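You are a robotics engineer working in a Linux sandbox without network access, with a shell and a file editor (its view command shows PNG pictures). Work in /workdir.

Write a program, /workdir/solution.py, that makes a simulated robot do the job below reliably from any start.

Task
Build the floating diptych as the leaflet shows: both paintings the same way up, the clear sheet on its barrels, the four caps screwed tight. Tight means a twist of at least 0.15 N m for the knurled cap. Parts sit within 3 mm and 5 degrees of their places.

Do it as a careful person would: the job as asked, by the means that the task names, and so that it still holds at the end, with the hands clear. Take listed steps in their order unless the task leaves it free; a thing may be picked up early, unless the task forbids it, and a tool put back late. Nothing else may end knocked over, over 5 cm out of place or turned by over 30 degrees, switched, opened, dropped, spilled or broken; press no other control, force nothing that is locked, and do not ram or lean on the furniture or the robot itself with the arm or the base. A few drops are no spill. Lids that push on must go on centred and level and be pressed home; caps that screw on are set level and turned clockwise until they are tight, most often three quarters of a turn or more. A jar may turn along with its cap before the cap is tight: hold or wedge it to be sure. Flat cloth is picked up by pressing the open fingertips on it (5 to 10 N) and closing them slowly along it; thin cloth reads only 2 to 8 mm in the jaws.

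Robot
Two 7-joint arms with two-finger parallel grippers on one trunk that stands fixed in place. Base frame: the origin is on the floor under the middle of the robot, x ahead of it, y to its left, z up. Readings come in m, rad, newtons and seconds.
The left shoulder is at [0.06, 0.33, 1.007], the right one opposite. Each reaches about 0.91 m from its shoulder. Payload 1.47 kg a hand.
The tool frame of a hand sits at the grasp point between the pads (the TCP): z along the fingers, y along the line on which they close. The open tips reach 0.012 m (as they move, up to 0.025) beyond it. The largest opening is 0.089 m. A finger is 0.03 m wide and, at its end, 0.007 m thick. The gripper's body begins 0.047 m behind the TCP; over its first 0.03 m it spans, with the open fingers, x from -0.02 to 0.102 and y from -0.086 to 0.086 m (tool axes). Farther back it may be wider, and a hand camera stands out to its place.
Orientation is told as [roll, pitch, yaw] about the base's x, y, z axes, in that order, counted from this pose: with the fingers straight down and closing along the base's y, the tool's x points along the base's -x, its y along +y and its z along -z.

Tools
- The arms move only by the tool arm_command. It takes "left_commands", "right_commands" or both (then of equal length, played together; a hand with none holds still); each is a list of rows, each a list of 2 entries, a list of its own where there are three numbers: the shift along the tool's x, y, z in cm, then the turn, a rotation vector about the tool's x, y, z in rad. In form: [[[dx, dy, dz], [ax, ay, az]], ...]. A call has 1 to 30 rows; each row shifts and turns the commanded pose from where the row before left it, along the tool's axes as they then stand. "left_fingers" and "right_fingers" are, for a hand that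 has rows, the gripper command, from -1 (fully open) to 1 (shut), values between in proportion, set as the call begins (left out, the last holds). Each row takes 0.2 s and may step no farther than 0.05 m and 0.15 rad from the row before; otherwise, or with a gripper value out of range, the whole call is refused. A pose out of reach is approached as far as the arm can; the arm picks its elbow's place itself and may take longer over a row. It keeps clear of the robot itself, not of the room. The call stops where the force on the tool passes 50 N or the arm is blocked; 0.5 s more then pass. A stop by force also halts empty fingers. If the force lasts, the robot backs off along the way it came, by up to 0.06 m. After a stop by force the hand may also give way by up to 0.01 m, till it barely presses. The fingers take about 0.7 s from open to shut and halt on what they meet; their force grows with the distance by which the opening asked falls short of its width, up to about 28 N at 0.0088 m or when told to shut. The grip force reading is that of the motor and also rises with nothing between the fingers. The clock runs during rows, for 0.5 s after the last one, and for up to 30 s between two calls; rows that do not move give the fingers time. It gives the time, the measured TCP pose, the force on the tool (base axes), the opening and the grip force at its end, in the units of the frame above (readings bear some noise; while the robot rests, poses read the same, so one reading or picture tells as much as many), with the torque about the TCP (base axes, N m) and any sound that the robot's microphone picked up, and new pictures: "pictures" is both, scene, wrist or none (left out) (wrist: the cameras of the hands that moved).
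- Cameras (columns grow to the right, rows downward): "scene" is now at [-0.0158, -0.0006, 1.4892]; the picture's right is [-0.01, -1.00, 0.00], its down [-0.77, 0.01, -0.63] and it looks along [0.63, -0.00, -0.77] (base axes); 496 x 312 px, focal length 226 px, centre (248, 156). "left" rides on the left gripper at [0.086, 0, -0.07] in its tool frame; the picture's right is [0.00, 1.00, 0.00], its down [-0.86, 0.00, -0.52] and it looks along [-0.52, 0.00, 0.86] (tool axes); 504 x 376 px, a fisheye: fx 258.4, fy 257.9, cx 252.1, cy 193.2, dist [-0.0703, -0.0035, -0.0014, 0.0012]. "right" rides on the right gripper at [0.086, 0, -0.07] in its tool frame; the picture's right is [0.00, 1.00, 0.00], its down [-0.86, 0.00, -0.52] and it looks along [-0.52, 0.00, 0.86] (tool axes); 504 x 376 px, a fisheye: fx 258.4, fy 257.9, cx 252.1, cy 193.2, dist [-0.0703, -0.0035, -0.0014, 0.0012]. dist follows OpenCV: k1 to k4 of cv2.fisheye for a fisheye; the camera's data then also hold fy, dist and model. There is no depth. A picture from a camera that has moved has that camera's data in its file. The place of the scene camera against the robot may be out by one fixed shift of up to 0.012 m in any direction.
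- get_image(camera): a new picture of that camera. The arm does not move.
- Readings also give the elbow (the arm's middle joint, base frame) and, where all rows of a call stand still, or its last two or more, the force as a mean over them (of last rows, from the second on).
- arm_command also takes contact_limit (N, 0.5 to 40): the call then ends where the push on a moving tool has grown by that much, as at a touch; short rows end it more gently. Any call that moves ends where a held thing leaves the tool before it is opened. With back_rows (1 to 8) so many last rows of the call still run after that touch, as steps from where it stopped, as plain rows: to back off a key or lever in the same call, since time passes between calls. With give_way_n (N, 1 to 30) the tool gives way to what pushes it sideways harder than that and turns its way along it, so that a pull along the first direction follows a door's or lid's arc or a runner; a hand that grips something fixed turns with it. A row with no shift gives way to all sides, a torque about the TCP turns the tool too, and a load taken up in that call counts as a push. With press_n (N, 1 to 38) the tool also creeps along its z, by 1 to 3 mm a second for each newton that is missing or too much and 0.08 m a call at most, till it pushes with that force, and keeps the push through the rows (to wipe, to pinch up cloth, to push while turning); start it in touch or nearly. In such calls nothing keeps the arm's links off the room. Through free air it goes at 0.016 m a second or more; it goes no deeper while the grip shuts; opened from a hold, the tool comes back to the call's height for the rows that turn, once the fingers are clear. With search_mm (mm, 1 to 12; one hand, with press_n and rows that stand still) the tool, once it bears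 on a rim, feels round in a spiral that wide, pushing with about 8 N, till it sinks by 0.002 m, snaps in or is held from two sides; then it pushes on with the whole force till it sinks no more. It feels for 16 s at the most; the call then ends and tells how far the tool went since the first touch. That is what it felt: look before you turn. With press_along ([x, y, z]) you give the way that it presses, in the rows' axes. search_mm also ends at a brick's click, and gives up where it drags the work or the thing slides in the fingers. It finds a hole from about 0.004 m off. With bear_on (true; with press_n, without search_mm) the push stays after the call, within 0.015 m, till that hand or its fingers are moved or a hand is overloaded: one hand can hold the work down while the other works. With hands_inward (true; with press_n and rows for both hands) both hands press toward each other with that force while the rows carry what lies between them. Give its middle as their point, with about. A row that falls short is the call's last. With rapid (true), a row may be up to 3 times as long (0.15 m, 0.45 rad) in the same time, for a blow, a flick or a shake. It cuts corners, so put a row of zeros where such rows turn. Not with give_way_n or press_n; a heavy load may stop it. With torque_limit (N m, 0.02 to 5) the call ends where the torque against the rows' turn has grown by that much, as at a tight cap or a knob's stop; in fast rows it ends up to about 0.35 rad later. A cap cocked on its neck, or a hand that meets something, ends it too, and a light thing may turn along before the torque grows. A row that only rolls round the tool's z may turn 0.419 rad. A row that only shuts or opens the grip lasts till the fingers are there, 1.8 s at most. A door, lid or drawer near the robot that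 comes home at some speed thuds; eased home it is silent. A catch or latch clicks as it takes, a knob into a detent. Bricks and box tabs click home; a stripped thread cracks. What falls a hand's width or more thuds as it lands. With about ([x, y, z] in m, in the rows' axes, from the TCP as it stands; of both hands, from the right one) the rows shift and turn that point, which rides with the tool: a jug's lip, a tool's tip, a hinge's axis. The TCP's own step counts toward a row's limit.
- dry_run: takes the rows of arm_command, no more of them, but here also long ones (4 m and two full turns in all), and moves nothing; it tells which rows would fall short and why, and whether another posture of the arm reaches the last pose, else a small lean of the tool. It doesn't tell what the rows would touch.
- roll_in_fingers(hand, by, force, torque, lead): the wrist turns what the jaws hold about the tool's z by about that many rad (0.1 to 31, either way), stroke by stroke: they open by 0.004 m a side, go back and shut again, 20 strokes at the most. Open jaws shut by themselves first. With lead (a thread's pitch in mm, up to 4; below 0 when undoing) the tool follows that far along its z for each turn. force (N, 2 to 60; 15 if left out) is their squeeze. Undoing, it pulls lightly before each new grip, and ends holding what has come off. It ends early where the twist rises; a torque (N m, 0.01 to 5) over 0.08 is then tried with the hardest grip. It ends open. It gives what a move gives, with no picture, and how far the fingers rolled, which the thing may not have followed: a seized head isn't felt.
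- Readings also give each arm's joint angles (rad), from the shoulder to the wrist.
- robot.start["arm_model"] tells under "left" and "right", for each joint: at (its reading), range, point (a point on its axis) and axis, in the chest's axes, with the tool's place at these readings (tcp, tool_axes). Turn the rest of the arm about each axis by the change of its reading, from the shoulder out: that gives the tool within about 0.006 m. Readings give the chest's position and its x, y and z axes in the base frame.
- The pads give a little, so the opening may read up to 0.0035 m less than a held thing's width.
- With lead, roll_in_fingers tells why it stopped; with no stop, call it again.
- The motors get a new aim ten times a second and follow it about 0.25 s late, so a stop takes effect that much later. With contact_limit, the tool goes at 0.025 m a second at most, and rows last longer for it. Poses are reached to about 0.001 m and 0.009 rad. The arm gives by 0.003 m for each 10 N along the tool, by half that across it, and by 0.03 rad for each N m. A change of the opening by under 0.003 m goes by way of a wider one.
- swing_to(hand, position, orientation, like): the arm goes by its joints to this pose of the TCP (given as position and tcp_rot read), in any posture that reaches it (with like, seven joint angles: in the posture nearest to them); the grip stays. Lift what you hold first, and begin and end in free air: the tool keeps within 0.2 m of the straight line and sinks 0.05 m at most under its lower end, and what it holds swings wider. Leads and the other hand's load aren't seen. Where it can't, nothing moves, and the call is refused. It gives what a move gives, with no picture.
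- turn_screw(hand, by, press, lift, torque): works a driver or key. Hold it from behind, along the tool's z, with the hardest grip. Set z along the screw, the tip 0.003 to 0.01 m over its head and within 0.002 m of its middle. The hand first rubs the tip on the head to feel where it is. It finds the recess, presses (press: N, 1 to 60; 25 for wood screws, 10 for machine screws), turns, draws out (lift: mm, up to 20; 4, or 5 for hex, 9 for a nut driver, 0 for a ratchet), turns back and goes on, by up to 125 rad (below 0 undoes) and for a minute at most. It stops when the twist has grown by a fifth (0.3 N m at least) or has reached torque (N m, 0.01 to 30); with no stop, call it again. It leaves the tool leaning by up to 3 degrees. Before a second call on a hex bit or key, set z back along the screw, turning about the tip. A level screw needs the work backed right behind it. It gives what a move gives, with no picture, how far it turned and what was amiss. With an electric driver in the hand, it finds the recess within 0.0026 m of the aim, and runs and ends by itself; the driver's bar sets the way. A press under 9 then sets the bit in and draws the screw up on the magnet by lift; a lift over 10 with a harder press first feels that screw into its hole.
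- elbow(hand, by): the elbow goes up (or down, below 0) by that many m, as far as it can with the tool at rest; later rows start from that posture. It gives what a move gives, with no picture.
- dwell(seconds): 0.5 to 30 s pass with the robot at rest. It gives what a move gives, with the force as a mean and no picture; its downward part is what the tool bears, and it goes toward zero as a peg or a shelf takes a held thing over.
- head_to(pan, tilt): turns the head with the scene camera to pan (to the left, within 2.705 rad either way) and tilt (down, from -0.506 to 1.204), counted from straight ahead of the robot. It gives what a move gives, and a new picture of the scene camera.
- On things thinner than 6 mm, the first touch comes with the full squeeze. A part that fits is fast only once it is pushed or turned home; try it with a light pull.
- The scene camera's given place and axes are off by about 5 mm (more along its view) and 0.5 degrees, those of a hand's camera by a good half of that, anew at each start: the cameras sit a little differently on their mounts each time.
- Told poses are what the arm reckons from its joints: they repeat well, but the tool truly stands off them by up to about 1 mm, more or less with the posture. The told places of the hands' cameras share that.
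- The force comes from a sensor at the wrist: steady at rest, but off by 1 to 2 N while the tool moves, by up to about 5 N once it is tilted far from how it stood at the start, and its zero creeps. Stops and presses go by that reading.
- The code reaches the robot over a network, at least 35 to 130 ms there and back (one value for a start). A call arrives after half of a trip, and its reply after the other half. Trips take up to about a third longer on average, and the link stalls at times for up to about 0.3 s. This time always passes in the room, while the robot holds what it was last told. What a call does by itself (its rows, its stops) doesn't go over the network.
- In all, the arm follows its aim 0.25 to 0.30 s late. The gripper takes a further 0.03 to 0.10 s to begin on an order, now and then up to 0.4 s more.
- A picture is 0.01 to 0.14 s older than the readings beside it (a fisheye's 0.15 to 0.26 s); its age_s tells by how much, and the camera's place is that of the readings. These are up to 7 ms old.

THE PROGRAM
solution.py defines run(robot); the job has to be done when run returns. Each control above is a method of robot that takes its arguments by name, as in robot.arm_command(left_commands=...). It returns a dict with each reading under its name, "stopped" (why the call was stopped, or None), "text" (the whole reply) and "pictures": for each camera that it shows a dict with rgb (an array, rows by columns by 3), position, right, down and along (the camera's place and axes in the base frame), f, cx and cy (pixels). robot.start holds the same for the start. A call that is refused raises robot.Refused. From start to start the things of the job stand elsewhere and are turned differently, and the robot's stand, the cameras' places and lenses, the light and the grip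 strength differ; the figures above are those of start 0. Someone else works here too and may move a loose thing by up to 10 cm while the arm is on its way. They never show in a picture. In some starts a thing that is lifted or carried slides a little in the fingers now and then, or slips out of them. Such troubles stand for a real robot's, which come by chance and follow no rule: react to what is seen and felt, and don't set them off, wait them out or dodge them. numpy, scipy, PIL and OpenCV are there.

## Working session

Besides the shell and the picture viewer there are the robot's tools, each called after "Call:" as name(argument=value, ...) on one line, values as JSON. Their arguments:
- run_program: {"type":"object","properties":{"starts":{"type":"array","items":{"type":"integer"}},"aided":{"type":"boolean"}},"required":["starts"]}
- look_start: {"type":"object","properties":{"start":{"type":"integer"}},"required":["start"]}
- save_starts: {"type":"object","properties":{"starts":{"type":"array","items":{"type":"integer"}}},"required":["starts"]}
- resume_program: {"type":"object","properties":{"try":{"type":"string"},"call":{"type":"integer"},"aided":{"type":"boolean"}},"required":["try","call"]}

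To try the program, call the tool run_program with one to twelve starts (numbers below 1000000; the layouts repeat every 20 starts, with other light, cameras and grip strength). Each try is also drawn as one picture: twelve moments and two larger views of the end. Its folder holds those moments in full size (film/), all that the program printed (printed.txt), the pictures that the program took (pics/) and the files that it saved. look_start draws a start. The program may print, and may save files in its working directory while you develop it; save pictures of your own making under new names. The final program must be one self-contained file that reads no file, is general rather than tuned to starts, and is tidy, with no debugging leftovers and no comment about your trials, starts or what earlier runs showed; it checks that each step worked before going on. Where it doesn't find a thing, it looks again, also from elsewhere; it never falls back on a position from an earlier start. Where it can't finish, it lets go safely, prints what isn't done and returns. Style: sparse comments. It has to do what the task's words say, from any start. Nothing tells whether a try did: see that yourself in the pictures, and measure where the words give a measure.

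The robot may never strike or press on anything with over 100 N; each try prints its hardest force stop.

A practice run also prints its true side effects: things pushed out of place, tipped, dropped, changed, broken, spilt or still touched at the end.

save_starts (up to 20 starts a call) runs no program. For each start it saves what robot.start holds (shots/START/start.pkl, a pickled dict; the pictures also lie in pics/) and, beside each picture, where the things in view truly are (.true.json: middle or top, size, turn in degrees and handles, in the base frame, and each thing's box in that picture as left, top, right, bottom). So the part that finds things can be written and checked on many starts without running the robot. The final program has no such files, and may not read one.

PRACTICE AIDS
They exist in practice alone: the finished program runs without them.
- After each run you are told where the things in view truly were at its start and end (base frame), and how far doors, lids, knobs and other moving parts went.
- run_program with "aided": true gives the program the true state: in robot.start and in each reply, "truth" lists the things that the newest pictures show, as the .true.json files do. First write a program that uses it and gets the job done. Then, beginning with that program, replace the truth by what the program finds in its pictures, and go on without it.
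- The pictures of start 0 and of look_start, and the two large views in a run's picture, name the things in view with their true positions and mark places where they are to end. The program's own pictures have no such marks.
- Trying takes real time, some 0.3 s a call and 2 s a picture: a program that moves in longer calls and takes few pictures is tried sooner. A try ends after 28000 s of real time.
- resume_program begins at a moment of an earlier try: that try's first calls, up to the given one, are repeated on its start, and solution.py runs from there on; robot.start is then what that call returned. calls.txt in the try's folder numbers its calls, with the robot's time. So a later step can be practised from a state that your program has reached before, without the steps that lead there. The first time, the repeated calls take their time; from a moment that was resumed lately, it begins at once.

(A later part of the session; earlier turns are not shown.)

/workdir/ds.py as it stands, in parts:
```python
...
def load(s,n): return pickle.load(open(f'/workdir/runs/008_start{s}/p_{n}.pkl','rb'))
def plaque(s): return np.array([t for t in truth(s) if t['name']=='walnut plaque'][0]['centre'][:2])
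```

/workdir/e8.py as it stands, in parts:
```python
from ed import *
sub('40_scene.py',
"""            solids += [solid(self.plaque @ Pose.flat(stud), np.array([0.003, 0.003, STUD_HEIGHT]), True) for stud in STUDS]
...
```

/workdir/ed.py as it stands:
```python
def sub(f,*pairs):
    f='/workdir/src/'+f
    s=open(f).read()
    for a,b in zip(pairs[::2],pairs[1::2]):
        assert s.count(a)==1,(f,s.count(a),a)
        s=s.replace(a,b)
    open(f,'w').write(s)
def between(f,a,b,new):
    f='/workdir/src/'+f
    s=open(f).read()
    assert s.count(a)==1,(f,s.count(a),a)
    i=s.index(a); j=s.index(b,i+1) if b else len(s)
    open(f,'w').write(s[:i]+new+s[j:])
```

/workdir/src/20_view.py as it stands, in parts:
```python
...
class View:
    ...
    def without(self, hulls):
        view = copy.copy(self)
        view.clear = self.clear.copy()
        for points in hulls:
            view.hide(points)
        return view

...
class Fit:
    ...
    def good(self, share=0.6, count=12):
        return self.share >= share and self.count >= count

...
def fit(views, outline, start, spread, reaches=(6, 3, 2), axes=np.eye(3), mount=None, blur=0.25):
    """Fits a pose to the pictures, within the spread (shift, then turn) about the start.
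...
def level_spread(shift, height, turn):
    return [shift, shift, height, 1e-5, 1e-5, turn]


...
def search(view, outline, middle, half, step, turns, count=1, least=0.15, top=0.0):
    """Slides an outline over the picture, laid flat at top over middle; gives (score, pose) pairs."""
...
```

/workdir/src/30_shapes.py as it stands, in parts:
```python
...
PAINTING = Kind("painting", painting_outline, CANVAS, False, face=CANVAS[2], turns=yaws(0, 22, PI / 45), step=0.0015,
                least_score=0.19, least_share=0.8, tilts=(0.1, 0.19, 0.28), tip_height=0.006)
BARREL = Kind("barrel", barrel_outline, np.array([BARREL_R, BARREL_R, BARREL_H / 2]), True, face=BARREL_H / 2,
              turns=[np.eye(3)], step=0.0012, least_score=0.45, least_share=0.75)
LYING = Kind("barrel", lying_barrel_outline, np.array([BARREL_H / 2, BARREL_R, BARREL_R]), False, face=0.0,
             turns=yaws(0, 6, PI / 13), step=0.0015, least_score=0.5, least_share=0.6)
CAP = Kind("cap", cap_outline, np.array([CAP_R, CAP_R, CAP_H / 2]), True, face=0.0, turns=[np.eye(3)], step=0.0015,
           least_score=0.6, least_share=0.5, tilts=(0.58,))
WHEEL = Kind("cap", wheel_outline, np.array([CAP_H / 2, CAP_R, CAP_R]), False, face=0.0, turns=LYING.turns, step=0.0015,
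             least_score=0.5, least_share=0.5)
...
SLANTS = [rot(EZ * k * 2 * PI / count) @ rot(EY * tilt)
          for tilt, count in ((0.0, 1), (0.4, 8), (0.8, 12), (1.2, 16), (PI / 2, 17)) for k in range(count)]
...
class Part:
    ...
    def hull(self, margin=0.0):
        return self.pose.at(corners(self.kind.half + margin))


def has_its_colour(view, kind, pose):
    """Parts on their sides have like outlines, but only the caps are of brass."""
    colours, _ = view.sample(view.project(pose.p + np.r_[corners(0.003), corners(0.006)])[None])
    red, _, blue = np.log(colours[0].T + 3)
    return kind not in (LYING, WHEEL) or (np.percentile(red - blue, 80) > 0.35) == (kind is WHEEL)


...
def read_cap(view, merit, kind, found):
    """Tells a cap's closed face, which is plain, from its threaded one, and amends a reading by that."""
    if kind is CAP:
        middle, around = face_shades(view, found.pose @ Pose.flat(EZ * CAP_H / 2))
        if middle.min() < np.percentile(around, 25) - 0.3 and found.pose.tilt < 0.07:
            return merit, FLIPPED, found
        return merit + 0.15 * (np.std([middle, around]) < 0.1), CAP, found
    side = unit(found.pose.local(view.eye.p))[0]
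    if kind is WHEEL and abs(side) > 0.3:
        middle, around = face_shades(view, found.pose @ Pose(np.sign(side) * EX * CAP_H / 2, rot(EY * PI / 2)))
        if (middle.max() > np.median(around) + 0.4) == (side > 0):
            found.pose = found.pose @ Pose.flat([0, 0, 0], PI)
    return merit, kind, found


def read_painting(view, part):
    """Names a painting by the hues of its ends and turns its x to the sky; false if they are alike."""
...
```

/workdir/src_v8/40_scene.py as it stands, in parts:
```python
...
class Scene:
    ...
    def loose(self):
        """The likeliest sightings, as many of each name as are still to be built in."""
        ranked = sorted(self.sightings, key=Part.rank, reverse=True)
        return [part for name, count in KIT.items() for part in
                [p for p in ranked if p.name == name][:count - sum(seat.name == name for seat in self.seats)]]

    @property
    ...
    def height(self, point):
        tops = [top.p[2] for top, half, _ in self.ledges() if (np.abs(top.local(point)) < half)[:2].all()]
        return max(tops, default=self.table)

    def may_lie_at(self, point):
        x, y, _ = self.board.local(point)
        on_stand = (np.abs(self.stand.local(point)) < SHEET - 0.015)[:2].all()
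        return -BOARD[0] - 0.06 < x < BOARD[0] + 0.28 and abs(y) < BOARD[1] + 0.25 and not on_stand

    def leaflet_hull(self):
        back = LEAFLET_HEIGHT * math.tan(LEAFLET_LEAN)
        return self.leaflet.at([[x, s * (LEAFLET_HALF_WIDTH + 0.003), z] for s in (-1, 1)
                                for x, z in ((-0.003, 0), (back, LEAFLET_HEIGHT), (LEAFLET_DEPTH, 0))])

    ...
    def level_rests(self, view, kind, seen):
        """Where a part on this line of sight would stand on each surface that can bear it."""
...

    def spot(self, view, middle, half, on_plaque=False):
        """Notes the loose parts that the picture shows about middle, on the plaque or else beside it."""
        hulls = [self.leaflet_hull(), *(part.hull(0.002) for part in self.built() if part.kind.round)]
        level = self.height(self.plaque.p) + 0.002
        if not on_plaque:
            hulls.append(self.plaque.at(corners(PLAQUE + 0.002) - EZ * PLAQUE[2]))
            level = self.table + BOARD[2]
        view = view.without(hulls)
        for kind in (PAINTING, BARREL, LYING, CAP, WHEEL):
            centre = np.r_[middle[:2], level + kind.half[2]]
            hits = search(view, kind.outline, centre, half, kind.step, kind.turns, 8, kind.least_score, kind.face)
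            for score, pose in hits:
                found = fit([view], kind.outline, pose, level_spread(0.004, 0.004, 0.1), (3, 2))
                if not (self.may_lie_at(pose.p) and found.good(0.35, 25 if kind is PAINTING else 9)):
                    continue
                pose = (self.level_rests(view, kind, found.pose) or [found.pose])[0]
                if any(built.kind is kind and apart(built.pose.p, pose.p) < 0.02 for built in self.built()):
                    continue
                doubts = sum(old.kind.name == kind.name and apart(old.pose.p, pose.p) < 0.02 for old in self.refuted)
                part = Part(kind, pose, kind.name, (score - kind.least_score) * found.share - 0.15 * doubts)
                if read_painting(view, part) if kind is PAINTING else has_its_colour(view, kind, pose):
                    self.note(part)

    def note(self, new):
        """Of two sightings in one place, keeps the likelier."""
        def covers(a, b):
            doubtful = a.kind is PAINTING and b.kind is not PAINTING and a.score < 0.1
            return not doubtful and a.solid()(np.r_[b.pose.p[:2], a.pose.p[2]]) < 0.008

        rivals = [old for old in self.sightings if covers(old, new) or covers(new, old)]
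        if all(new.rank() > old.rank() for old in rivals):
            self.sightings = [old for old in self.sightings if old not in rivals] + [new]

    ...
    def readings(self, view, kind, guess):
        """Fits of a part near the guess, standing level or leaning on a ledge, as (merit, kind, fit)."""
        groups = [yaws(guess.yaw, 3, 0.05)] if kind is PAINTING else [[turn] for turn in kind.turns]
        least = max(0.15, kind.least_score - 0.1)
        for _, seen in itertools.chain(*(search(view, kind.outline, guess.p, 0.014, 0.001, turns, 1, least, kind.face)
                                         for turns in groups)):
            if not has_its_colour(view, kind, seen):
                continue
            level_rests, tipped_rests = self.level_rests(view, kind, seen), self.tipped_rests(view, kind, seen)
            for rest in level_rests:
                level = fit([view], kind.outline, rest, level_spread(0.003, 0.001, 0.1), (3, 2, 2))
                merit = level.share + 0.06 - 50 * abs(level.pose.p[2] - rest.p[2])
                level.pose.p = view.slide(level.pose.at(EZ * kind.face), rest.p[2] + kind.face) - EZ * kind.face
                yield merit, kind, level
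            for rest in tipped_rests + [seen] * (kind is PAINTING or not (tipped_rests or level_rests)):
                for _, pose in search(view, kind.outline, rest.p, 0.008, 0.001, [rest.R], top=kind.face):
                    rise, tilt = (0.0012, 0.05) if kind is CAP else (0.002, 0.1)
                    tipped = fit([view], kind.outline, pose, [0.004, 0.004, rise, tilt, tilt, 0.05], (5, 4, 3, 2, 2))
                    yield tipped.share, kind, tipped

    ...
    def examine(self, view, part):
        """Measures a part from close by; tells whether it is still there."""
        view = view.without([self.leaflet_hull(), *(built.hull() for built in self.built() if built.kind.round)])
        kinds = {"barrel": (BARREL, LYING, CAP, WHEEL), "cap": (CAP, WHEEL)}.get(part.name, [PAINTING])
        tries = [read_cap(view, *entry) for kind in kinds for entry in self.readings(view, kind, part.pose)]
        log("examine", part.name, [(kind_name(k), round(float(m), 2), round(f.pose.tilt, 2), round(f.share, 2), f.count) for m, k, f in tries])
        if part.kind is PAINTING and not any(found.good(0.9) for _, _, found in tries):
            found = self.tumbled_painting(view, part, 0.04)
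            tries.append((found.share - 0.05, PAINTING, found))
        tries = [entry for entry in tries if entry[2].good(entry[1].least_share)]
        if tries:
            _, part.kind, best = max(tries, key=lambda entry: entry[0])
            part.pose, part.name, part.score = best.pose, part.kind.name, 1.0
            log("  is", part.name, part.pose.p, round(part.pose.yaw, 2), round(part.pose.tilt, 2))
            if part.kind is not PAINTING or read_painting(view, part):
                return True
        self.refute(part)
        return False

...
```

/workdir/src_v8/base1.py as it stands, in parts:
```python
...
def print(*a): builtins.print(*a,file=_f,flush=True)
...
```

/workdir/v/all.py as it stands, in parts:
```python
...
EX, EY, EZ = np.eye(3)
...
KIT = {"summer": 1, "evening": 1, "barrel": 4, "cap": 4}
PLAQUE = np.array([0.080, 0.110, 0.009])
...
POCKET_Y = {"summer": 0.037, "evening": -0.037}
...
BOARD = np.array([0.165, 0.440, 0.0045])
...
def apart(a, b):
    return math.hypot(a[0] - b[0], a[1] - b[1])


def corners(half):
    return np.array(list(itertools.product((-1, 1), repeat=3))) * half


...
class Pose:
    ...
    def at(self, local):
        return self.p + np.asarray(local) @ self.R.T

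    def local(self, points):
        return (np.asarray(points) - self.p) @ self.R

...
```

```bash
cd /workdir && cat src/70_sheet.py; cat src/debug.py; cat x2.py; cat x5.py; cat sim.py; cat ed.py
```

```text
    # -------- the sheet

    def notch(self, arm, sheet, back=0.0):
        """The tool pose whose slanted fingers cradle the sheet's short edge on that arm's side."""
        z, upper = unit(np.array([0, -arm.sign, -1.0])), unit(np.array([0, -arm.sign, 1.0]))
        p = EY * arm.sign * (SHEET[1] - BITE) + EZ * SHEET[2] - z * (fingertip(NOTCH) + back) - upper * NOTCH / 2
        return sheet @ Pose(p, np.stack([EX, np.cross(z, EX), z], 1))

    def carry_sheet(self, way, turn=0.0, **options):
        """Shifts both hands, and turns them about the point between them, for as long as they cradle the sheet."""
        middle, turn = self.between_hands().p, rot(EZ * turn)
        goals = {arm: Pose(middle + way + turn @ (arm.pose.p - middle), turn @ arm.pose.R) for arm in self.arms}
        for _ in range(6):
            stopped = move(goals, **options)
            if not self.holds_sheet():
                raise Mishap("the sheet slipped out")
            if not stopped or TOUCHED in stopped:
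                return
            if SLIPPED not in stopped:
                break
        raise Mishap(stopped)

    def holds_sheet(self):
        return max(arm.width for arm in self.arms) > NOTCH - SQUEEZE + 0.0012

    def between_hands(self):
        left, right = self.left.pose.p, self.right.pose.p
        return Pose.flat((left + right) / 2, heading(left - right) - PI / 2)

    def see_sheet(self, guess):
        views = [arm.look() for arm in self.arms]
        found = fit(views, sheet_outline, guess, [0.004, 0.004, 0.0005, 0.003, 0.02, 0.03], (10, 6, 3, 2))
        log("see_sheet", (found.pose.p - guess.p) * 1000, rotvec(found.pose.R @ guess.R.T) * 1000, round(found.share, 2), found.count, [((f.pose.p - found.pose.p) * 1000, round(f.share, 2)) for f in (fit([v], sheet_outline, found.pose, level_spread(0.003, 1e-5, 0.005), (3, 2)) for v in views)])
        if not found.good(0.4, 40):
            raise Mishap("the sheet is not where it was expected")
        return views, found.pose

    def take_sheet(self):
        scene = self.scene
        self.find_sheet([scene.sheet])
        for arm in self.arms:
            arm.travel(self.notch(arm, scene.sheet, 0.05), NOTCH + 0.018)
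        move({arm: self.notch(arm, scene.sheet, 0.045) for arm in self.arms}, rest=2)
        seen = self.see_sheet(scene.sheet)[1]
        if apart(seen.p, scene.sheet.p) > 0.004:
            raise Mishap("the sheet has been moved")
        move({arm: self.notch(arm, scene.sheet, 0.03) for arm in self.arms})
        if move({arm: self.notch(arm, scene.sheet) for arm in self.arms}, shift=0.005, contact_limit=5):
            move({arm: self.notch(arm, scene.sheet, 0.045) for arm in self.arms})
            raise Mishap("the fingers met something at the sheet")
        play({arm: [] for arm in self.arms}, NOTCH - SQUEEZE, rest=4)
        self.sheet_grip = self.between_hands().inverse() @ scene.sheet
        if not self.holds_sheet():
            raise Mishap("the fingers missed the sheet")

    def held_sheet(self):
        return self.between_hands() @ self.sheet_grip

    def bring_sheet(self, place, **options):
        """Carries the sheet level over a place, then down or up to it."""
        sheet = self.held_sheet()
        self.carry_sheet((place.p - sheet.p) * [1, 1, 0], wrap(place.yaw - sheet.yaw), shift=0.025)
        self.carry_sheet(EZ * (place.p[2] - self.held_sheet().p[2]), shift=0.008, contact_limit=4, **options)

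    def release_sheet(self):
        self.scene.sheet, self.sheet_grip = self.held_sheet(), None
        play({arm: [] for arm in self.arms}, NOTCH + 0.008, rest=4)
        move({arm: arm.pose @ Pose.flat([0, 0, -0.045]) for arm in self.arms}, shift=0.015)

    def return_sheet(self):
        """Lays a sheet that won't go on back where it was taken from, and finds the plaque anew."""
        place = self.scene.sheet
        try:
            self.carry_sheet(EZ * max(0.0, place.p[2] + 0.025 - self.held_sheet().p[2]), shift=0.015)
            self.bring_sheet(place.moved(-EZ * 0.003))
        except Mishap:
            pass
        self.release_sheet()
        self.refind_plaque(self.right)

    def aim_sheet(self):
        """Gives the hands' poses that seat the sheet, measured where it leaves the plaque's far edge in view."""
        scene = self.scene
        for _ in range(4):
            lookout = Pose.flat([-0.015, 0, STUD_HEIGHT + SHEET[2] + 0.008])
            self.bring_sheet(scene.plaque @ lookout, rest=2)
            views, sheet = self.see_sheet(self.held_sheet())
            self.sheet_grip = self.between_hands().inverse() @ sheet
            plaque = fit(views, plaque_outline, scene.plaque, level_spread(0.002, 0.001, 0.015), (6, 3, 2), blur=1e-3)
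            log("sheet over plaque", (plaque.pose.p - scene.plaque.p) * 1000, round(plaque.pose.yaw, 4), round(plaque.share, 2), plaque.count, "off", (sheet.p - plaque.pose.at(lookout.p)) * 1000, round(sheet.yaw - plaque.pose.yaw, 4))
            if not plaque.good(0.4, 30):
                raise Mishap("the plaque is not under the sheet")
            scene.plaque = Pose(np.r_[plaque.pose.p[:2], scene.plaque.p[2]], plaque.pose.R)
            if max(apart(sheet.at(stud), scene.plaque.at(lookout.p + stud)) for stud in STUDS) < 0.0015:
                break
        way = scene.plaque.moved(EZ * SHEET_HEIGHT) @ Pose.flat(sheet.p, sheet.yaw).inverse()
        return {arm: way @ arm.pose for arm in self.arms}

    def lay_sheet(self):
        self.take_sheet()
        self.carry_sheet(EZ * 0.025, shift=0.015)
        rim = STUD_HEIGHT - BARREL_H
        for probes in (6, 12, 18):
            goals = self.aim_sheet()
            move({arm: goal.moved(EZ * (rim + 0.008)) for arm, goal in goals.items()}, shift=0.008, rest=1)
            if feel_for_hole(goals, rim + 0.002, rim / 2, force=3, probes=probes):
                return self.release_sheet()
            self.carry_sheet(EZ * 0.008, shift=0.008)
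        raise Mishap("the sheet won't go over the studs")

    def install_sheet(self):
        scene = self.scene
        self.lay_sheet()
        place = scene.plaque.moved(EZ * SHEET_HEIGHT)
        view = self.view_of(self.right, place.p, place.yaw, 0.11)
        found = fit([view], sheet_outline, place, [0.004, 0.004, 0.005, 0.05, 0.05, 0.03], (8, 5, 3, 2))
        log("sheet seated?", (found.pose.p - place.p) * 1000, rotvec(found.pose.R @ place.R.T) * 57.3, round(found.share, 2), found.count)
        if not (found.good(0.5, 40) and found.pose.p[2] < place.p[2] + 0.004 and found.pose.tilt < 0.035):
            raise Mishap("the sheet doesn't lie on the barrels")
        scene.sheet_on = True
        scene.track_plaque(view)

    # -------- the caps

    def over_cap(self, seat):
        """Brings a hand over the cap on this seat; gives the arm and the tool pose that grips the cap."""
        scene, height = self.scene, fingertip(CAP.width) + CAP.tip_height + 0.001 - CAP.half[2]
        for again in (False, True):
            place = scene.plaque @ seat
            options = [(arm, arm.posed(place.p + EZ * height, 0 * EZ, twist))
                       for arm in (self.right, self.left) for twist in (0.0, -0.6, 0.6)]
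            options = [(arm, tool) for arm, tool in options if arm.reaches(tool) and arm.reaches(tool.moved(EZ * 0.04))]
            if not options:
                raise Stuck("a cap is out of reach")
            arm, tool = options[0]
            self.use(arm).travel(tool.moved(EZ * 0.055), CAP.width + 0.017)
            view = arm.look()
            if scene.track_plaque(view) is None and not again:
                self.refind_plaque(arm)
                continue
            cap = fit([view], cap_outline, scene.plaque @ seat, level_spread(0.002, 1e-5, 1e-5), (4, 3, 2))
            log("cap", (cap.pose.p - (scene.plaque @ seat).p) * 1000, round(cap.share, 2), cap.count)
            if cap.good(0.35):
                return arm, Pose(np.r_[cap.pose.p[:2], tool.p[2]], tool.R)
        scene.seats.pop()
        self.lost = arm, Part(CAP, place, "cap")
        raise Mishap("the cap is off its stud")

    def tighten(self, seat):
        """Runs a cap down its thread to the full twist; short turns then show that it stays fast."""
        arm, tool = self.over_cap(seat)
        if arm.lower(tool, 0.016, force=5) > 0.003:
            raise Mishap("the fingers met something at the cap")
        stops = 0
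        for run_down in (15.0, 5.5, *[0.0] * 14):
            by, torque = (run_down, TIGHT) if run_down and not stops else (1.5, PROOF)
            reply = self.robot.roll_in_fingers(hand=arm.side, by=by, force=20, torque=torque, lead=THREAD_LEAD_MM)
            arm.read(reply)
            log("roll", arm.side, arm.pose.p, reply["clock"], log.extra(reply))
            stops += TWISTED in reply["text"]
            if stops == 2:
                return arm.let_go(CAP.width + 0.017)
        raise Mishap("the cap turns without getting tight")

    def screw_on(self, seat):
        if self.scene.seats[-1].pose is not seat:
            self.install("cap", seat)
        self.tighten(seat)
        seat.p[2] -= THREAD_LENGTH

    def steps(self):
        """The leaflet's steps in their order, as arguments for attempt."""
        for name, y in POCKET_Y.items():
            yield f"setting the {name} painting", 8, self.install, name, Pose.flat([0, y, CANVAS[2] - 2 * POCKET[2]])
        for number, stud in enumerate(STUDS, 1):
            yield f"setting barrel {number}", 8, self.install, "barrel", Pose.flat(stud + EZ * BARREL_H / 2)
        yield "laying the sheet", 4, self.install_sheet
        for number, stud in enumerate(STUDS, 1):
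            height = SHEET_HEIGHT + SHEET[2] + THREAD_LENGTH + CAP_H / 2
            yield f"screwing on cap {number}", 10, self.screw_on, Pose.flat(stud + EZ * height)

    def stand_clear(self):
        self.free_hands()
        for arm in self.arms:
            if self.scene.leaflet is not None:
                arm.travel(arm.home, FULL_OPENING)


def run(robot):
    job = Job(robot)
    to_do = list(job.steps())
    try:
        job.get_bearings()
        while to_do:
            job.attempt(*to_do[0])
            del to_do[0]
        print("The diptych is built.")
    except (Stuck, Mishap, robot.Refused) as trouble:
        print(f"Stopped, as {trouble}. Not done: {', '.join(step[0] for step in to_do)}.")
    try:
        job.stand_clear()
    except (Mishap, robot.Refused) as trouble:
        print(f"The hands could not be taken all the way back: {trouble}.")
    log.truth("end")


import pickle, re, time, traceback
np.set_printoptions(precision=4, suppress=True, linewidth=250)


class _Log:
    def __init__(self):
        self.file, self.count, self.state, self.calls = None, 0, {}, 0

    def fmt(self, a):
        if isinstance(a, np.ndarray):
            return "[" + " ".join(("%.1f" if np.abs(a).max() > 1.3 else "%.4f") % x for x in a.ravel()) + "]"
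        if isinstance(a, (list, tuple)):
            return "(" + " ".join(map(self.fmt, a)) + ")"
        return "%.4g" % a if isinstance(a, float) else str(a)

    def __call__(self, *a):
        self.file = self.file or open("log.txt", "w")
        print("%d" % self.calls, *map(self.fmt, a), file=self.file, flush=True)

    def picture(self, arm, reply):
        self.count += 1
        s = arm.scene
        state = {k: (getattr(s, k).p, getattr(s, k).R) for k in ("plaque", "board", "leaflet", "sheet") if getattr(s, k) is not None}
        pickle.dump((reply["pictures"][arm.side], {k: v for k, v in reply.items() if k != "pictures"}, arm.side, arm.mount, state, (arm.pose.p, arm.pose.R, arm.width)), open("p_%d.pkl" % self.count, "wb"))
        self("   pic", self.count, arm.side)

    def move(self, paths, first, options, reply):
        out = []
        for arm, path in paths.items():
            aim = path[min(first + ROWS, len(path) - 1)]
            out.append((arm.side[0], arm.pose.p, ((arm.pose.p - aim.p) * 1000).round(1).tolist(), round(arm.pose.angle_to(aim) * 1000), arm.force.round(1).tolist(), arm.width, "q", [round(x, 2) for x in reply[arm.side + "_joint angles"][:3]]))
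            if not reply["stopped"] and norm(arm.pose.p - aim.p) > 0.003:
                out.append((reply[arm.side + "_joint angles"], self.extra(reply)))
        self("   move", out, options or "", reply["clock"], (reply["stopped"] or "").replace("the force on the tool changed by as much as was asked", "TOUCH")[:70])

    def extra(self, reply):
        return [l[:260] for l in reply["text"].split("\n") if not re.match(r"(left_|right_|chest|head|clock|right joints allow|left joints allow)", l)]

    def truth(self, tag):
        self(tag, "cpu %.0f" % time.process_time())


log = _Log()


def kind_name(kind):
    return {PAINTING: "P", BARREL: "B", LYING: "L", CAP: "C", WHEEL: "W", FLIPPED: "F"}.get(kind, "T")


_run = run


class _Counted:
    def __init__(self, robot):
        self._robot = robot

    def __getattr__(self, name):
        thing = getattr(self._robot, name)
        if name in ("start", "Refused"):
            return thing

        def call(**k):
            reply = thing(**k)
            log.calls += 1
            for line in reply["text"].split("\n"):
                if re.search("sound|heard|thud|click|crack", line):
                    log("SOUND", line[:200])
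            return reply
        return call


def run(robot):
    try:
        _run(_Counted(robot))
    except Exception:
        log("CRASH", traceback.format_exc())
        print("CRASH", traceback.format_exc()[-300:])


_travel = Arm.travel
_faults = {"n": 0, "rng": None}


def _faulty_travel(self, goal, opening=None):
    if _faults["rng"] is None:
        _faults["rng"] = np.random.default_rng(int(abs(self.pose.p.sum()) * 1e6))
    rng = _faults["rng"]
    if len(self.load) and _faults["n"] < 7 and rng.random() < 0.36 and apart(goal.p, self.pose.p) > 0.03:
        _faults["n"] += 1
        path = self.route(self.raised(goal), (self.width,))
        part = path[:int(len(path) * rng.uniform(0, 1.05))]
        steps = [pose for a, b in zip([self.pose] + part, part) for pose in divide(a, b, 0.04)]
        if steps:
            play({self: steps}, rest=1)
        before, width = self.pose, self.width
        big = width > 0.04
        for _ in range(20):
            angle = rng.uniform(0.0, 0.3) if big else rng.uniform(0.3, 1.0)
            tilted = self.raised(Pose(before.p, before.R @ rot(EY * angle * rng.choice([-1, 1]))))
            if self.reaches(tilted) and self.scene.from_leaflet(self.points(tilted)).min() > 0.03:
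                self.move(tilted)
                break
        self.set_fingers(width + 0.012)
        self.set_fingers(width - 0.004)
        self.move(before)
        log("FAULT", _faults["n"], round(width, 3), round(angle, 2), (self.pose @ Pose.flat(self.load.mean(0))).p)
        raise Mishap("injected drop")
    return _travel(self, goal, opening)


Arm.travel = _faulty_travel


_hover, _over_cap, _aim = Job.hover, Job.over_cap, Job.aim_sheet
_shifts = {"n": 0}


def _misplace(job, chance, most):
    rng = _faults["rng"]
    if rng is not None and _shifts["n"] < 4 and rng.random() < chance:
        _shifts["n"] += 1
        way = rot(EZ * rng.uniform(0, 2 * PI)) @ EX * rng.uniform(0.008, most)
        turn = rng.uniform(-0.15, 0.15)
        job.scene.plaque = Pose(job.scene.plaque.p + way, rot(EZ * turn) @ job.scene.plaque.R)
        log("FAULT belief", way * 1000, turn)


def _faulty_hover(self, seat):
    _misplace(self, 0.2, 0.08)
    return _hover(self, seat)


def _faulty_over_cap(self, seat):
    _misplace(self, 0.15, 0.08)
    return _over_cap(self, seat)


def _faulty_aim(self):
    _misplace(self, 0.4, 0.05)
    return _aim(self)


Job.hover, Job.over_cap, Job.aim_sheet = _faulty_hover, _faulty_over_cap, _faulty_aim
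# offline Job with a state taken from a logged picture
import pickle,types,glob,numpy as np
G={}
import sys
SRC=''.join(open(f).read() for f in sorted(glob.glob('/workdir/src/[1-8]0_*.py'))); open('/workdir/v/all.py','w').write(SRC)
G['__name__']='sim'
exec(compile(SRC,'/workdir/v/all.py','exec'),G); del G['__name__']
globals().update(G)
np.set_printoptions(precision=4,suppress=True,linewidth=200)
class L:
    on=True
    def __call__(s,*a):
        if s.on: print(*a)
G['log']=log=L()
G['kind_name']=kind_name=lambda kind:{PAINTING: "P", BARREL: "B", LYING: "L", CAP: "C", WHEEL: "W", FLIPPED: "F"}.get(kind, "T")
def pic(run,n):
    p,l,side,m,state,(tp,tR,w)=pickle.load(open(f'/workdir/runs/{run}/p_{n}.pkl','rb'))
    v=View(p,m,Pose(tp,tR),w); v.reply=l; v.side=side; v.state={k:Pose(*x) for k,x in state.items()}; v.m=m
    return v
def job_of(v,paintings=0,barrels=0,sheet=False,caps=0):
    start=pickle.load(open(sorted(glob.glob('/workdir/shots/*/start.pkl'))[0],'rb'))
    job=Job(types.SimpleNamespace(start=start,Refused=KeyError)); sc=job.scene
    sc.board,sc.plaque,sc.leaflet,sc.sheet=(v.state[k] for k in ('board','plaque','leaflet','sheet'))
    sc.stand=sc.plaque@Pose.flat([-0.01,0.3,0.029])
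    for name,y in list(POCKET_Y.items())[:paintings]: sc.seats.append(Part(PAINTING,Pose.flat([0,y,CANVAS[2]-2*POCKET[2]]),name))
    for s in STUDS[:barrels]: sc.seats.append(Part(BARREL,Pose.flat(s+EZ*BARREL_H/2),'barrel'))
    for s in STUDS[:caps]: sc.seats.append(Part(CAP,Pose.flat(s+EZ*0.033),'cap'))
    sc.sheet_on=sheet
    arm=job.left if v.side=='left' else job.right
    arm.pose,arm.width=v.tool,v.width
    return job
def truth(v,pat='cap|barrel|painting'):
    import re
    return [(t['name'],t['centre'],t['yaw'],t.get('tilt')) for t in v.reply.get('truth',[]) if re.search(pat,t['name'])]

from PIL import Image
def draw(v,outline=None,pose=None,sc=2,crop=None,reach=2,txt=''):
    im=v.image.copy(); im[v.clear==0]=im[v.clear==0]*0.7+[50,0,0]
    im=cv2.resize(im.clip(0,255).astype(np.uint8),None,fx=sc,fy=sc,interpolation=cv2.INTER_CUBIC)
    if outline is not None:
        local,normal,found,w=find_edges(v,pose,outline,reach)
        uv=v.project(pose.at(local)); r=((found-uv)*normal).sum(1)
        for a,ri,wi in zip(uv,r,w):
            cv2.circle(im,tuple(((a+0.5)*sc-0.5).round().astype(int).tolist()),1,(0,255,0) if abs(ri)<0.9 and wi>0.15 else (255,0,0),-1)
    if crop:
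        c=((v.project(pose.p)+0.5)*sc).round().astype(int); k=crop*sc
        im=np.pad(im,((k,k),(k,k),(0,0)))[max(0,c[1]):max(0,c[1])+2*k,max(0,c[0]):max(0,c[0])+2*k]
        im=np.pad(im,((0,2*k-im.shape[0]),(0,2*k-im.shape[1]),(0,0)))
    im=np.ascontiguousarray(im); cv2.putText(im,txt,(2,12),0,0.4,(255,255,0),1)
    return im
def grid(ims,cols,out='/workdir/v/a.png'):
    ims=list(ims); h=max(i.shape[0] for i in ims); w=max(i.shape[1] for i in ims)
    ims=[np.pad(i,((0,h-i.shape[0]),(0,w-i.shape[1]),(0,0))) for i in ims]
    ims+=[np.zeros_like(ims[0])]*(-len(ims)%cols)
    Image.fromarray(np.vstack([np.hstack(ims[i:i+cols]) for i in range(0,len(ims),cols)])).save(out)
def sub(f,*pairs):
    f='/workdir/src/'+f
    s=open(f).read()
    for a,b in zip(pairs[::2],pairs[1::2]):
        assert s.count(a)==1,(f,s.count(a),a)
        s=s.replace(a,b)
    open(f,'w').write(s)
def between(f,a,b,new):
    f='/workdir/src/'+f
    s=open(f).read()
    assert s.count(a)==1,(f,s.count(a),a)
    i=s.index(a); j=s.index(b,i+1) if b else len(s)
    open(f,'w').write(s[:i]+new+s[j:])
```

```bash
cd /workdir && ls -lt | head -20; for f in t53.py t54.py t55.py t56.py t57.py; do echo "#### $f"; cat $f; done; diff -r src src_v8
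```

```text
total 520
-rw-r--r--  1 agent agent  1276 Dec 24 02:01 t53.py
-rw-r--r--  1 agent agent  2027 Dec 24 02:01 vt.py
-rw-r--r--  1 agent agent  3106 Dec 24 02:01 sim.py
drwxr-xr-x  2 agent agent  4096 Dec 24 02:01 src
-rw-r--r--  1 agent agent  2442 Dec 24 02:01 e10.py
drwxr-xr-x  2 agent agent  4096 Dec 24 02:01 v
drwxr-xr-x  2 agent agent  4096 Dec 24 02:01 src_v8
-rw-r--r--  1 agent agent  3802 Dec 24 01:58 stray.pkl
-rw-r--r--  1 agent agent  1412 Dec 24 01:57 mkstray.py
-rw-r--r--  1 agent agent   429 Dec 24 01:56 t52.py
-rw-r--r--  1 agent agent  1215 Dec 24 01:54 t51.py
-rw-r--r--  1 agent agent   719 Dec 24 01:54 t50.py
drwxr-xr-x 90 agent agent  4096 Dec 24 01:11 runs
-rw-r--r--  1 agent agent 98230 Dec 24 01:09 solution.py
-rw-r--r--  1 agent agent  1401 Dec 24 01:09 e9.py
-rw-r--r--  1 agent agent   865 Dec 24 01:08 x5.py
-rw-r--r--  1 agent agent  1407 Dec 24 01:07 x2.py
-rw-r--r--  1 agent agent 12228 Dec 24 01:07 e8.py
drwxr-xr-x  2 agent agent  4096 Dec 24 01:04 src_v7
#### t53.py
from sim import *
log.on=False
import time
cases=pickle.load(open('stray.pkl','rb'))
want={('016_start1034','barrel',90):[27,34,35,38,42],('024_start1048','barrel',90):[52,53],('024_start1054','barrel',55):[46,47,48,52,62,64,65,66,71,73,90],('024_start1055','barrel',90):[56,57,58,59,60]}
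ims=[]
for run,name,c,tilt,ns in cases:
    if (run,name,tilt) not in want: continue
    for n in want[run,name,tilt]:
        v=pic(run,n); job=job_of(v,2,0); sc=job.scene; kind=TUMBLED[name]; t0=time.time()
        pl=[t for t in v.reply['truth'] if 'summer' in t['name']]
        mid=np.r_[c[:2]+[0.01,-0.01],sc.plaque.p[2]+0.015]
        hits=search(v,kind.outline,mid,0.07,kind.step,kind.turns,5,0.1)
        res=[]
        for s,p in hits:
            f=fit([v],kind.outline,p,[0.003,0.003,0.004,0.2,0.2,0.2],(3,2,2))
            res.append((f.share,s,f.count,norm(v.slide(f.pose.p,c[2])-c)*1000,f))
        print(run,n,'%.1fs'%(time.time()-t0),' '.join('%s(%.2f %.2f %d z%+.0f t%.0f)'%('*' if r[3]<6 else '',r[1],r[0],r[2],(r[4].pose.p[2]-c[2])*1000,r[4].pose.tilt*57) for r in res))
        good=[r for r in res if r[3]<6]
        ims.append(draw(v,kind.outline,good[0][4].pose,sc=3,crop=33,txt=str(n)) if good else draw(v,None,Pose.flat(c),sc=3,crop=33,txt=str(n)))
grid(ims,6)
#### t54.py
from rp import *
import glob,re,pickle
vt.log=lambda *a:None
out=[]
for d in sorted(glob.glob('runs/01[2356]_start*')):
    run=d.split('/')[1]; last={}
    for f in sorted(glob.glob(d+'/p_*.pkl'),key=lambda f:int(re.findall(r'p_(\d+)',f)[0])):
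        n=int(re.findall(r'p_(\d+)',f)[0])
        p,l,side,m,state,(tp,tR,w)=pickle.load(open(f,'rb'))
        if 'truth' not in l or 'board' not in state or not m.any(): continue
        eye=tp+tR@HAND_CAMERA
        for t in l['truth']:
            c=np.array(t['centre'])
            if t['name']=='knurled cap' and 5<t['tilt']<80 and norm(c-eye)<0.25 and apart(c,tp)<0.07 and tp[2]-c[2]>0.04:
                key=(tuple(np.round(c,2)),round(heading(tR[:,0])*2),round(tR[2,2],1))
                if last.get(key,0)>=1: continue
                last[key]=last.get(key,0)+1
                out.append((run,n,c,t['tilt']))
print(len(out))
for run,n,c,tilt in out:
    v=pic(run,n); sc=scene_of(v); row=[]
    seen=search(v,cap_outline,c,0.014,0.001,[np.eye(3)],1,0.4)
    if not seen: print(run,n,'none'); continue
    for rest in sc.tipped_rests(v,CAP,seen[0][1]):
        for _,pose in search(v,cap_outline,rest.p,0.008,0.001,[rest.R]):
            for pr,pz in ((0.1,0.002),(0.04,0.001),(0.02,0.001)):
                f=fit([v],cap_outline,pose,[0.004,0.004,pz,pr,pr,0.05],(5,4,3,2,2))
                row.append('%s %.2f %.2f'%(np.round((f.pose.p-c)*1000,1),f.pose.tilt,f.share))
    print(run[-4:],n,round(math.radians(tilt),2),' | '.join(row))
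#### t55.py
from rp import *
import glob,re,time
vt.log=lambda *a:None
np.set_printoptions(precision=3,suppress=True)
cases=[]
for d in sorted(glob.glob('runs/01[56]_start*')):
    run=d.split('/')[1]; n=None; seen=set()
    for l in open(d+'/log.txt'):
        m=re.search(r'pic (\d+)',l)
        if m: n=int(m.group(1))
        if ' tumbled ' in l:
            v=pic(run,n)
            if 'truth' not in v.reply: continue
            ts=[t for t in v.reply['truth'] if 'painting' in t['name'] and apart(t['centre'],v.tool.p)<0.13 and not(t['tilt']==0 and t['yaw'] in range(-99,-80) and abs(t['centre'][2]-0.77)<0.002)]
            for t in ts:
                key=(t['name'],tuple(np.round(t['centre'],2)),tuple(np.round(v.tool.p*30)))
                if key in seen: continue
                seen.add(key); cases.append((run,n,t))
print(len(cases)); pickle.dump(cases,open('tumb.pkl','wb'))
for run,n,t in cases: print(run,n,t['name'][:3],t['centre'],t['yaw'],t['tilt'])
#### t56.py
from rp import *
import time
vt.log=lambda *a:None
np.set_printoptions(precision=3,suppress=True)
ims=[]
for run,n,t in pickle.load(open('tumb.pkl','rb')):
    if t['name'][0]=='e': continue
    v=pic(run,n); sc=scene_of(v); t0=time.time()
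    if '1023' in run: sc.sightings=[Part(PAINTING,Pose.flat([0.3333,-0.0072,0.7558],math.radians(-131+90)),'evening')]
    c=np.array(t['centre'])
    f=sc.tumbled_painting(v,Part(PAINTING,Pose.flat(c+[0.01,-0.01,0]),'summer'),0.09)
    p=Part(PAINTING,f.pose,'x'); ok=read_painting(v,p)
    print(run,n,t['tilt'],(f.pose.p-c)*1000,round(math.degrees(f.pose.tilt)),round(f.share,2),f.count,ok,p.name,round(time.time()-t0,1))
    ims.append(draw(v,painting_outline,f.pose,2,75,txt=str(n)))
grid(ims[:16],4)
#### t57.py
from rp import *
import re
ims=[]
for run,call in (('019_start105',93),('019_start102',150),('019_start101',130),('016_start1020',260)):
    n=[int(l.split()[2]) for l in open(f'runs/{run}/log.txt') if l.startswith(f'{call}    pic')][0]
    v=pic(run,n); sc=scene_of(v)
    f=fit([v],plaque_outline,sc.plaque,level_spread(0.0015, 1e-5, 0.015), (5, 3, 2), blur=1e-3)
    ims.append(draw(v,plaque_outline,f.pose,2,txt=run)[:620,:])
grid(ims,2)
im=Image.open('v/a.png'); im.resize((im.width*2//3,im.height*2//3),Image.LANCZOS).save('v/a.png')
diff -r src/20_view.py src_v8/20_view.py
79d78
< ANY_CHANGE = np.zeros(3)
147,148c146
<     fall = np.where(tint.any(1)[:, None], (slope * tint[:, None]).sum(-1), 0.6 * norm(slope))
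<     fall /= colours.mean((1, 2))[:, None] + 25
---
>     fall = (slope * tint[:, None]).sum(-1) / (colours.mean((1, 2))[:, None] + 25)
204,210d201
< def edge_response(slopes, angle, tint):
<     """How well each pixel fits an edge that faces this way, from -1 to 1."""
<     across, along = (slopes[:, :, 0] * math.cos(a) + slopes[:, :, 1] * math.sin(a) for a in (angle, angle + PI / 2))
<     fall = -across @ tint if tint.any() else 0.6 * (norm(across) - norm(along))
<     return (fall / (np.abs(fall) + 0.03)).astype(np.float32)
< 
< 
236c227,229
<                 responses[key] = edge_response(slopes, sector * PI / 8, tint)
---
>                 fall = -(slopes[:, :, 0] * math.cos(sector * PI / 8) + slopes[:, :, 1] * math.sin(sector * PI / 8))
>                 fall = fall @ tint
>                 responses[key] = (fall / (np.abs(fall) + 0.03)).astype(np.float32)
diff -r src/30_shapes.py src_v8/30_shapes.py
77,87d76
< def tumbled_barrel_outline(eye):
<     """A barrel at any slant, on a ground that may be lighter or darker."""
<     half, facing = BARREL_H / 2, unit(eye)[2]
<     parts = turned_outline(eye, [(BARREL_R, -half), (BARREL_R, half)], ANY_CHANGE, 32)
<     if abs(facing) > 0.35:
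<         face = EZ * half * np.sign(facing)
<         rim = ring(face, BARREL_R, ANY_CHANGE, 16)
<         parts += [ring(face, BARREL_BORE, LIGHT, 12, dark_inside=True), rim[rim[:, 2] @ unit(eye) > 0.2]]
<     return parts
< 
< 
137,142d125
< SLANTS = [rot(EZ * k * 2 * PI / count) @ rot(EY * tilt)
<           for tilt, count in ((0.0, 1), (0.4, 8), (0.8, 12), (1.2, 16), (PI / 2, 17)) for k in range(count)]
< TUMBLED = {"barrel": replace(BARREL, outline=tumbled_barrel_outline, face=0.0, turns=SLANTS, step=0.001,
<                              least_score=0.3, least_share=0.75),
<            "cap": replace(CAP, turns=SLANTS, least_score=0.5, least_share=0.7)}
< 
152c135
<         return self.kind in TUMBLED.values() or self.kind.round and self.pose.tilt > 0.07
---
>         return self.kind.round and self.pose.tilt > 0.07
diff -r src/debug.py src_v8/debug.py
49c49
<     return {PAINTING: "P", BARREL: "B", LYING: "L", CAP: "C", WHEEL: "W", FLIPPED: "F"}.get(kind, "T")
---
>     return {PAINTING: "P", BARREL: "B", LYING: "L", CAP: "C", WHEEL: "W", FLIPPED: "F"}[kind]
```

```bash
cd /workdir && cat > e11.py <<'EOF'
from ed import *
sub('30_shapes.py',
"        if (middle.max() > np.median(around) + 0.4) == (side > 0):",
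"        if (np.abs(middle - np.median(around)).max() > 0.2) == (side > 0):",
'''TUMBLED = {"barrel": replace(BARREL, outline=tumbled_barrel_outline, face=0.0, turns=SLANTS, step=0.001,
                             least_score=0.3, least_share=0.75),
           "cap": replace(CAP, turns=SLANTS, least_score=0.5, least_share=0.7)}
''',
'''TUMBLED_BARREL = replace(BARREL, outline=tumbled_barrel_outline, face=0.0, turns=SLANTS, step=0.001)
TUMBLED_CAP = replace(CAP, turns=SLANTS, least_score=0.55, least_share=0.7)
TUMBLED = (TUMBLED_BARREL, TUMBLED_CAP)
''',
"self.kind in TUMBLED.values() or", "self.kind in TUMBLED or")
sub('debug.py', '.get(kind, "T")', '.get(kind, "T")')
sub('40_scene.py',
'''        return [part for name, count in KIT.items() for part in
                [p for p in ranked if p.name == name][:count - sum(seat.name == name for seat in self.seats)]]
''',
'''        return [part for name in KIT for part in [p for p in ranked if p.name == name][:self.lacking(name)]]

    def lacking(self, *names):
        return sum(KIT[name] for name in names) - sum(seat.name in names for seat in self.seats)
''',
'''    def leaflet_hull(self):''',
'''    def by_the_work(self, point):
        return (np.abs(self.plaque.local(point)) < PLAQUE + 0.02)[:2].all()

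    def look_alikes(self):
        """Hulls of the fixed things that could be taken for loose parts."""
        kind = CAP if self.sheet_on else BARREL
        return [self.leaflet_hull(), *(part.hull(0.001) for part in self.built() if part.kind is kind)]

    def leaflet_hull(self):''')
between('40_scene.py', '    def spot(self', '    def note(self', '''    def kinds_left(self, on_plaque):
        """The kinds that a loose part can still be; on the work it may lie at any slant."""
        kinds = [PAINTING] * (self.lacking(*POCKET_Y) > 0) + [BARREL, LYING] * (self.lacking("barrel") > 0)
        return kinds + [CAP, WHEEL] + [TUMBLED_CAP if self.sheet_on else TUMBLED_BARREL] * on_plaque

    def settle(self, view, kind, seen):
        """Fits a sighting, on the surface that suits its size in the picture best."""
        if kind in TUMBLED:
            return fit([view], kind.outline, seen, [0.003, 0.003, 0.004, 0.2, 0.2, 0.2], (3, 2, 2))
        found = fit([view], kind.outline, seen, level_spread(0.004, 0.004, 0.1), (3, 2))
        rests = self.level_rests(view, kind, found.pose)
        found.pose = min(rests, key=lambda rest: abs(rest.p[2] - found.pose.p[2]), default=found.pose)
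        return found

    def spot(self, view, middle, half, on_plaque=False):
        """Notes the loose parts that the picture shows about middle, on the plaque or else beside it."""
        hulls, level = self.look_alikes(), self.height(self.plaque.p) + 0.002
        if not on_plaque:
            hulls.append(self.plaque.at(corners(PLAQUE + 0.002) - EZ * PLAQUE[2]))
            hulls += [part.hull(0.002) for part in self.built() if part.kind.round]
            level = self.table + BOARD[2]
        view = view.without(hulls)
        for kind in self.kinds_left(on_plaque):
            centre = np.r_[middle[:2], level + kind.half[2]]
            hits = search(view, kind.outline, centre, half, kind.step, kind.turns, 8, kind.least_score, kind.face)
            for score, pose in hits:
                found = self.settle(view, kind, pose)
                pose = found.pose
                if kind in TUMBLED:
                    likely = self.by_the_work(pose.p) and found.good(kind.least_share, 25)
                else:
                    likely = self.may_lie_at(pose.p) and found.good(0.35, 25 if kind is PAINTING else 9)
                if not likely or any(built.kind.name == kind.name and apart(built.pose.p, pose.p) < 0.017
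                                     for built in self.built()):
                    continue
                doubts = sum(old.kind.name == kind.name and apart(old.pose.p, pose.p) < 0.02 for old in self.refuted)
                part = Part(kind, pose, kind.name, (score - kind.least_score) * found.share - 0.15 * doubts)
                if read_painting(view, part) if kind is PAINTING else has_its_colour(view, kind, pose):
                    self.note(part)

''')
sub('40_scene.py',
'''            if not has_its_colour(view, kind, seen):
                continue
''',
'''            if not has_its_colour(view, kind, seen):
                continue
            if kind in TUMBLED:
                found = self.settle(view, kind, seen)
                if found.count >= 25:
                    yield found.share - 0.12, kind, found
                continue
''',
'''        view = view.without([self.leaflet_hull(), *(built.hull() for built in self.built() if built.kind.round)])
        kinds = {"barrel": (BARREL, LYING, CAP, WHEEL), "cap": (CAP, WHEEL)}.get(part.name, [PAINTING])
''',
'''        view = view.without(self.look_alikes())
        kinds = [kind for kind in self.kinds_left(self.by_the_work(part.pose.p))
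                 if (kind is PAINTING) == (part.kind is PAINTING)]
''')
EOF
python e11.py && cat mkstray.py t40.py rp.py && python - <<'EOF'
import pickle
for c in pickle.load(open('/workdir/stray.pkl','rb')): print(c[0],c[1],c[2].round(3),c[3],c[4][:14],len(c[4]))
EOF
```

```text
from sim import *
import re,os
cases=[]
for d in sorted(glob.glob('runs/0*')):
    if not os.path.exists(d+'/log.txt') or int(d[5:8])<15 or int(d.split('start')[1])<1000: continue
    L=open(d+'/log.txt').read().split('\n'); step=''; n={'P':0,'B':0,'C':0}; sheet=False; seen={}
    for l in L:
        m=re.match(r'(\d+)    pic (\d+)',l)
        if not m: continue
        v=pic(d[5:],int(m[2])) if True else None
        T=v.reply.get('truth',[])
        if 'sheet' not in v.state or 'board' not in v.state: continue
        pl=v.state['plaque']
        for t in T:
            if not re.search('cap|barrel',t['name']): continue
            c=np.array(t['centre']); q=pl.local(c)
            if (np.abs(q[:2])-PLAQUE[:2]).max()>0.02 or q[2]>0.05: continue
            tilt=min(t.get('tilt',0),180-t.get('tilt',0))
            if min(apart(q,s) for s in STUDS)<0.004 and tilt<5: continue
            if norm(v.tool.p-c)<0.04: continue
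            if unit(v.eye.local(c))[2]<0.75 or norm(v.eye.p-c)>0.26: continue
            key=(t['name'],*np.round(c/0.004).astype(int))
            seen.setdefault(key,[]).append((int(m[2]),c,t['yaw'],t.get('tilt'),q))
    for k,x in seen.items():
        print(d[5:],k[0][-6:],np.round(x[0][4]*1000).astype(int),x[0][2],x[0][3],[a[0] for a in x][:12])
        cases.append((d[5:],k[0].split()[-1],x[0][1],x[0][3],[a[0] for a in x]))
pickle.dump(cases,open('stray.pkl','wb'))
# replay surveys of the logged runs with the present spotting; compare with truth layouts
from rp import *
import re,glob,time
vt.log=lambda *a:None
import json
spots=[(-0.06, 0.03), (-0.08, -0.19), (-0.07, -0.43),(0.14, -0.45), (0.12, -0.27)]
for d in sorted(glob.glob('runs/01[145]_*')):
    L=open(d+'/log.txt').read()
    if ' board [' not in L: continue
    ns=[int(x) for x in re.findall(r'pic (\d+)',L[:L.index(' board [')])][-5:]
    try: sc=scene_of(pic(d[5:],ns[-1]+1))
    except Exception as e: continue
    lay=int(d.split('start')[1])%20
    T={}
    for f in glob.glob(f'shots/{lay}/pics/*.true.json')+glob.glob(f'shots/{lay}/*.true.json'):
        j=json.load(open(f)); j=j if isinstance(j,list) else j.get('things',j.get('truth',[]))
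        for t in j:
            if any(k in t['name'] for k in ('cap','barrel','painting')): T[tuple(t.get('centre',t.get('middle')))]=t['name']
    t0=time.time()
    for n,(x,y) in zip(ns,spots): sc.spot(pic(d[5:],n),sc.board.at([x,y,0]),0.22)
    miss=[(nm,p) for p,nm in T.items() if not any(apart(p,s.pose.p)<0.015 and s.kind.name in nm for s in sc.loose)]
    false=[(kind_name(s.kind),s.pose.p[:2].round(2).tolist(),round(s.score,2)) for s in sc.loose if not any(apart(p,s.pose.p)<0.015 and s.kind.name in nm for p,nm in T.items())]
    print(d[5:],len(T),''.join(kind_name(s.kind) for s in sc.loose),len(sc.sightings),'miss',miss,'false',false,round(time.time()-t0,1))
import vt,pickle
from vt import *
def _l(*a):
    print(*[np.round(x,4) if isinstance(x,np.ndarray) else x for x in a])
vt.log=_l
def pic(run,n,mount=None):
    p,l,side,m,state,(tp,tR,w)=pickle.load(open(f'/workdir/runs/{run}/p_{n}.pkl','rb'))
    v=View(p,m if mount is None else mount,Pose(tp,tR),w); v.reply=l; v.side=side; v.state={k:Pose(*x) for k,x in state.items()}; v.m=m; v.pic=p
    return v
016_start1020 cap [ 0.594 -0.077  0.8  ] 0 [223, 226, 233, 239, 244, 252, 257, 263, 270, 271] 10
016_start1032 cap [0.646 0.139 0.8  ] 0 [58, 61, 63, 64, 67, 68, 69, 70, 76, 83, 86] 11
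016_start1032 cap [0.49  0.131 0.756] 0 [79, 80, 81] 3
016_start1032 cap [0.645 0.139 0.8  ] 0 [90, 91, 96] 3
016_start1034 barrel [ 0.534 -0.013  0.776] 90 [27, 34, 35, 38, 42] 5
016_start1034 cap [0.503 0.014 0.8  ] 0 [184, 189, 193, 194, 195, 196, 199, 201, 202, 203, 208, 213] 12
024_start1041 barrel [0.595 0.21  0.778] 0 [76] 1
024_start1041 cap [0.594 0.21  0.803] 0 [76] 1
024_start1041 barrel [0.593 0.029 0.778] 0 [77, 93, 96, 97] 4
024_start1041 cap [0.468 0.167 0.8  ] 0 [87, 88] 2
024_start1041 barrel [0.473 0.209 0.778] 0 [90, 91, 107, 117, 118, 119] 6
024_start1041 barrel [0.593 0.209 0.778] 0 [90, 91, 108, 118, 119] 5
024_start1041 cap [0.476 0.198 0.804] 21 [90] 1
024_start1041 cap [0.593 0.209 0.8  ] 0 [90, 91, 108, 116, 118] 5
024_start1041 barrel [0.473 0.03  0.778] 0 [92, 93, 94, 96, 97] 5
024_start1041 cap [0.593 0.029 0.8  ] 0 [93, 96, 97] 3
024_start1041 cap [0.485 0.278 0.756] 0 [116, 118, 119, 120, 128, 132] 6
024_start1041 barrel [0.552 0.227 0.778] 0 [128, 130, 134, 135, 137, 139, 147, 148] 8
024_start1041 cap [0.551 0.227 0.8  ] 0 [128, 134, 135, 136, 137, 139, 147] 7
024_start1041 cap [0.465 0.278 0.756] 0 [135, 137, 138, 139, 147, 148] 6
024_start1048 barrel [ 0.496 -0.02   0.778] 0 [50, 67, 72, 73, 90] 5
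024_start1048 barrel [0.496 0.161 0.778] 0 [51, 66, 68] 3
024_start1048 barrel [0.494 0.064 0.776] 90 [52, 53] 2
024_start1048 barrel [0.376 0.161 0.778] 0 [66, 72] 2
024_start1048 barrel [ 0.376 -0.019  0.778] 0 [67, 73, 90] 3
024_start1054 barrel [0.564 0.071 0.783] 55 [46, 47, 48, 52, 62, 64, 65, 66, 71, 73, 90, 93, 98, 106] 38
024_start1054 barrel [ 0.595 -0.02   0.778] 0 [59] 1
024_start1054 barrel [0.595 0.161 0.778] 0 [62, 63] 2
024_start1055 barrel [0.495 0.211 0.778] 0 [47, 48, 49, 51, 52, 53] 6
024_start1055 barrel [0.38  0.261 0.76 ] 0 [47, 48, 49] 3
024_start1055 barrel [0.376 0.262 0.76 ] 0 [51, 52, 54, 55, 56, 57, 58, 59, 60] 9
024_start1055 barrel [0.42  0.213 0.776] 90 [56, 57, 58, 59, 60] 5
024_start1059 cap [0.552 0.074 0.8  ] 0 [92, 93] 2
024_start1059 cap [0.546 0.117 0.8  ] 0 [95, 96, 97, 105] 4
024_start1059 cap [0.548 0.118 0.8  ] 0 [106, 107, 108, 109, 110, 111, 112, 113, 114, 117, 118, 119, 120, 121] 26
024_start1059 cap [0.522 0.106 0.805] 27 [107, 108, 109, 110, 111, 112, 113] 7
024_start1059 cap [0.524 0.106 0.805] 27 [117, 118, 119, 120, 121, 122, 128, 129, 130, 139, 140, 146, 147, 154] 17
```

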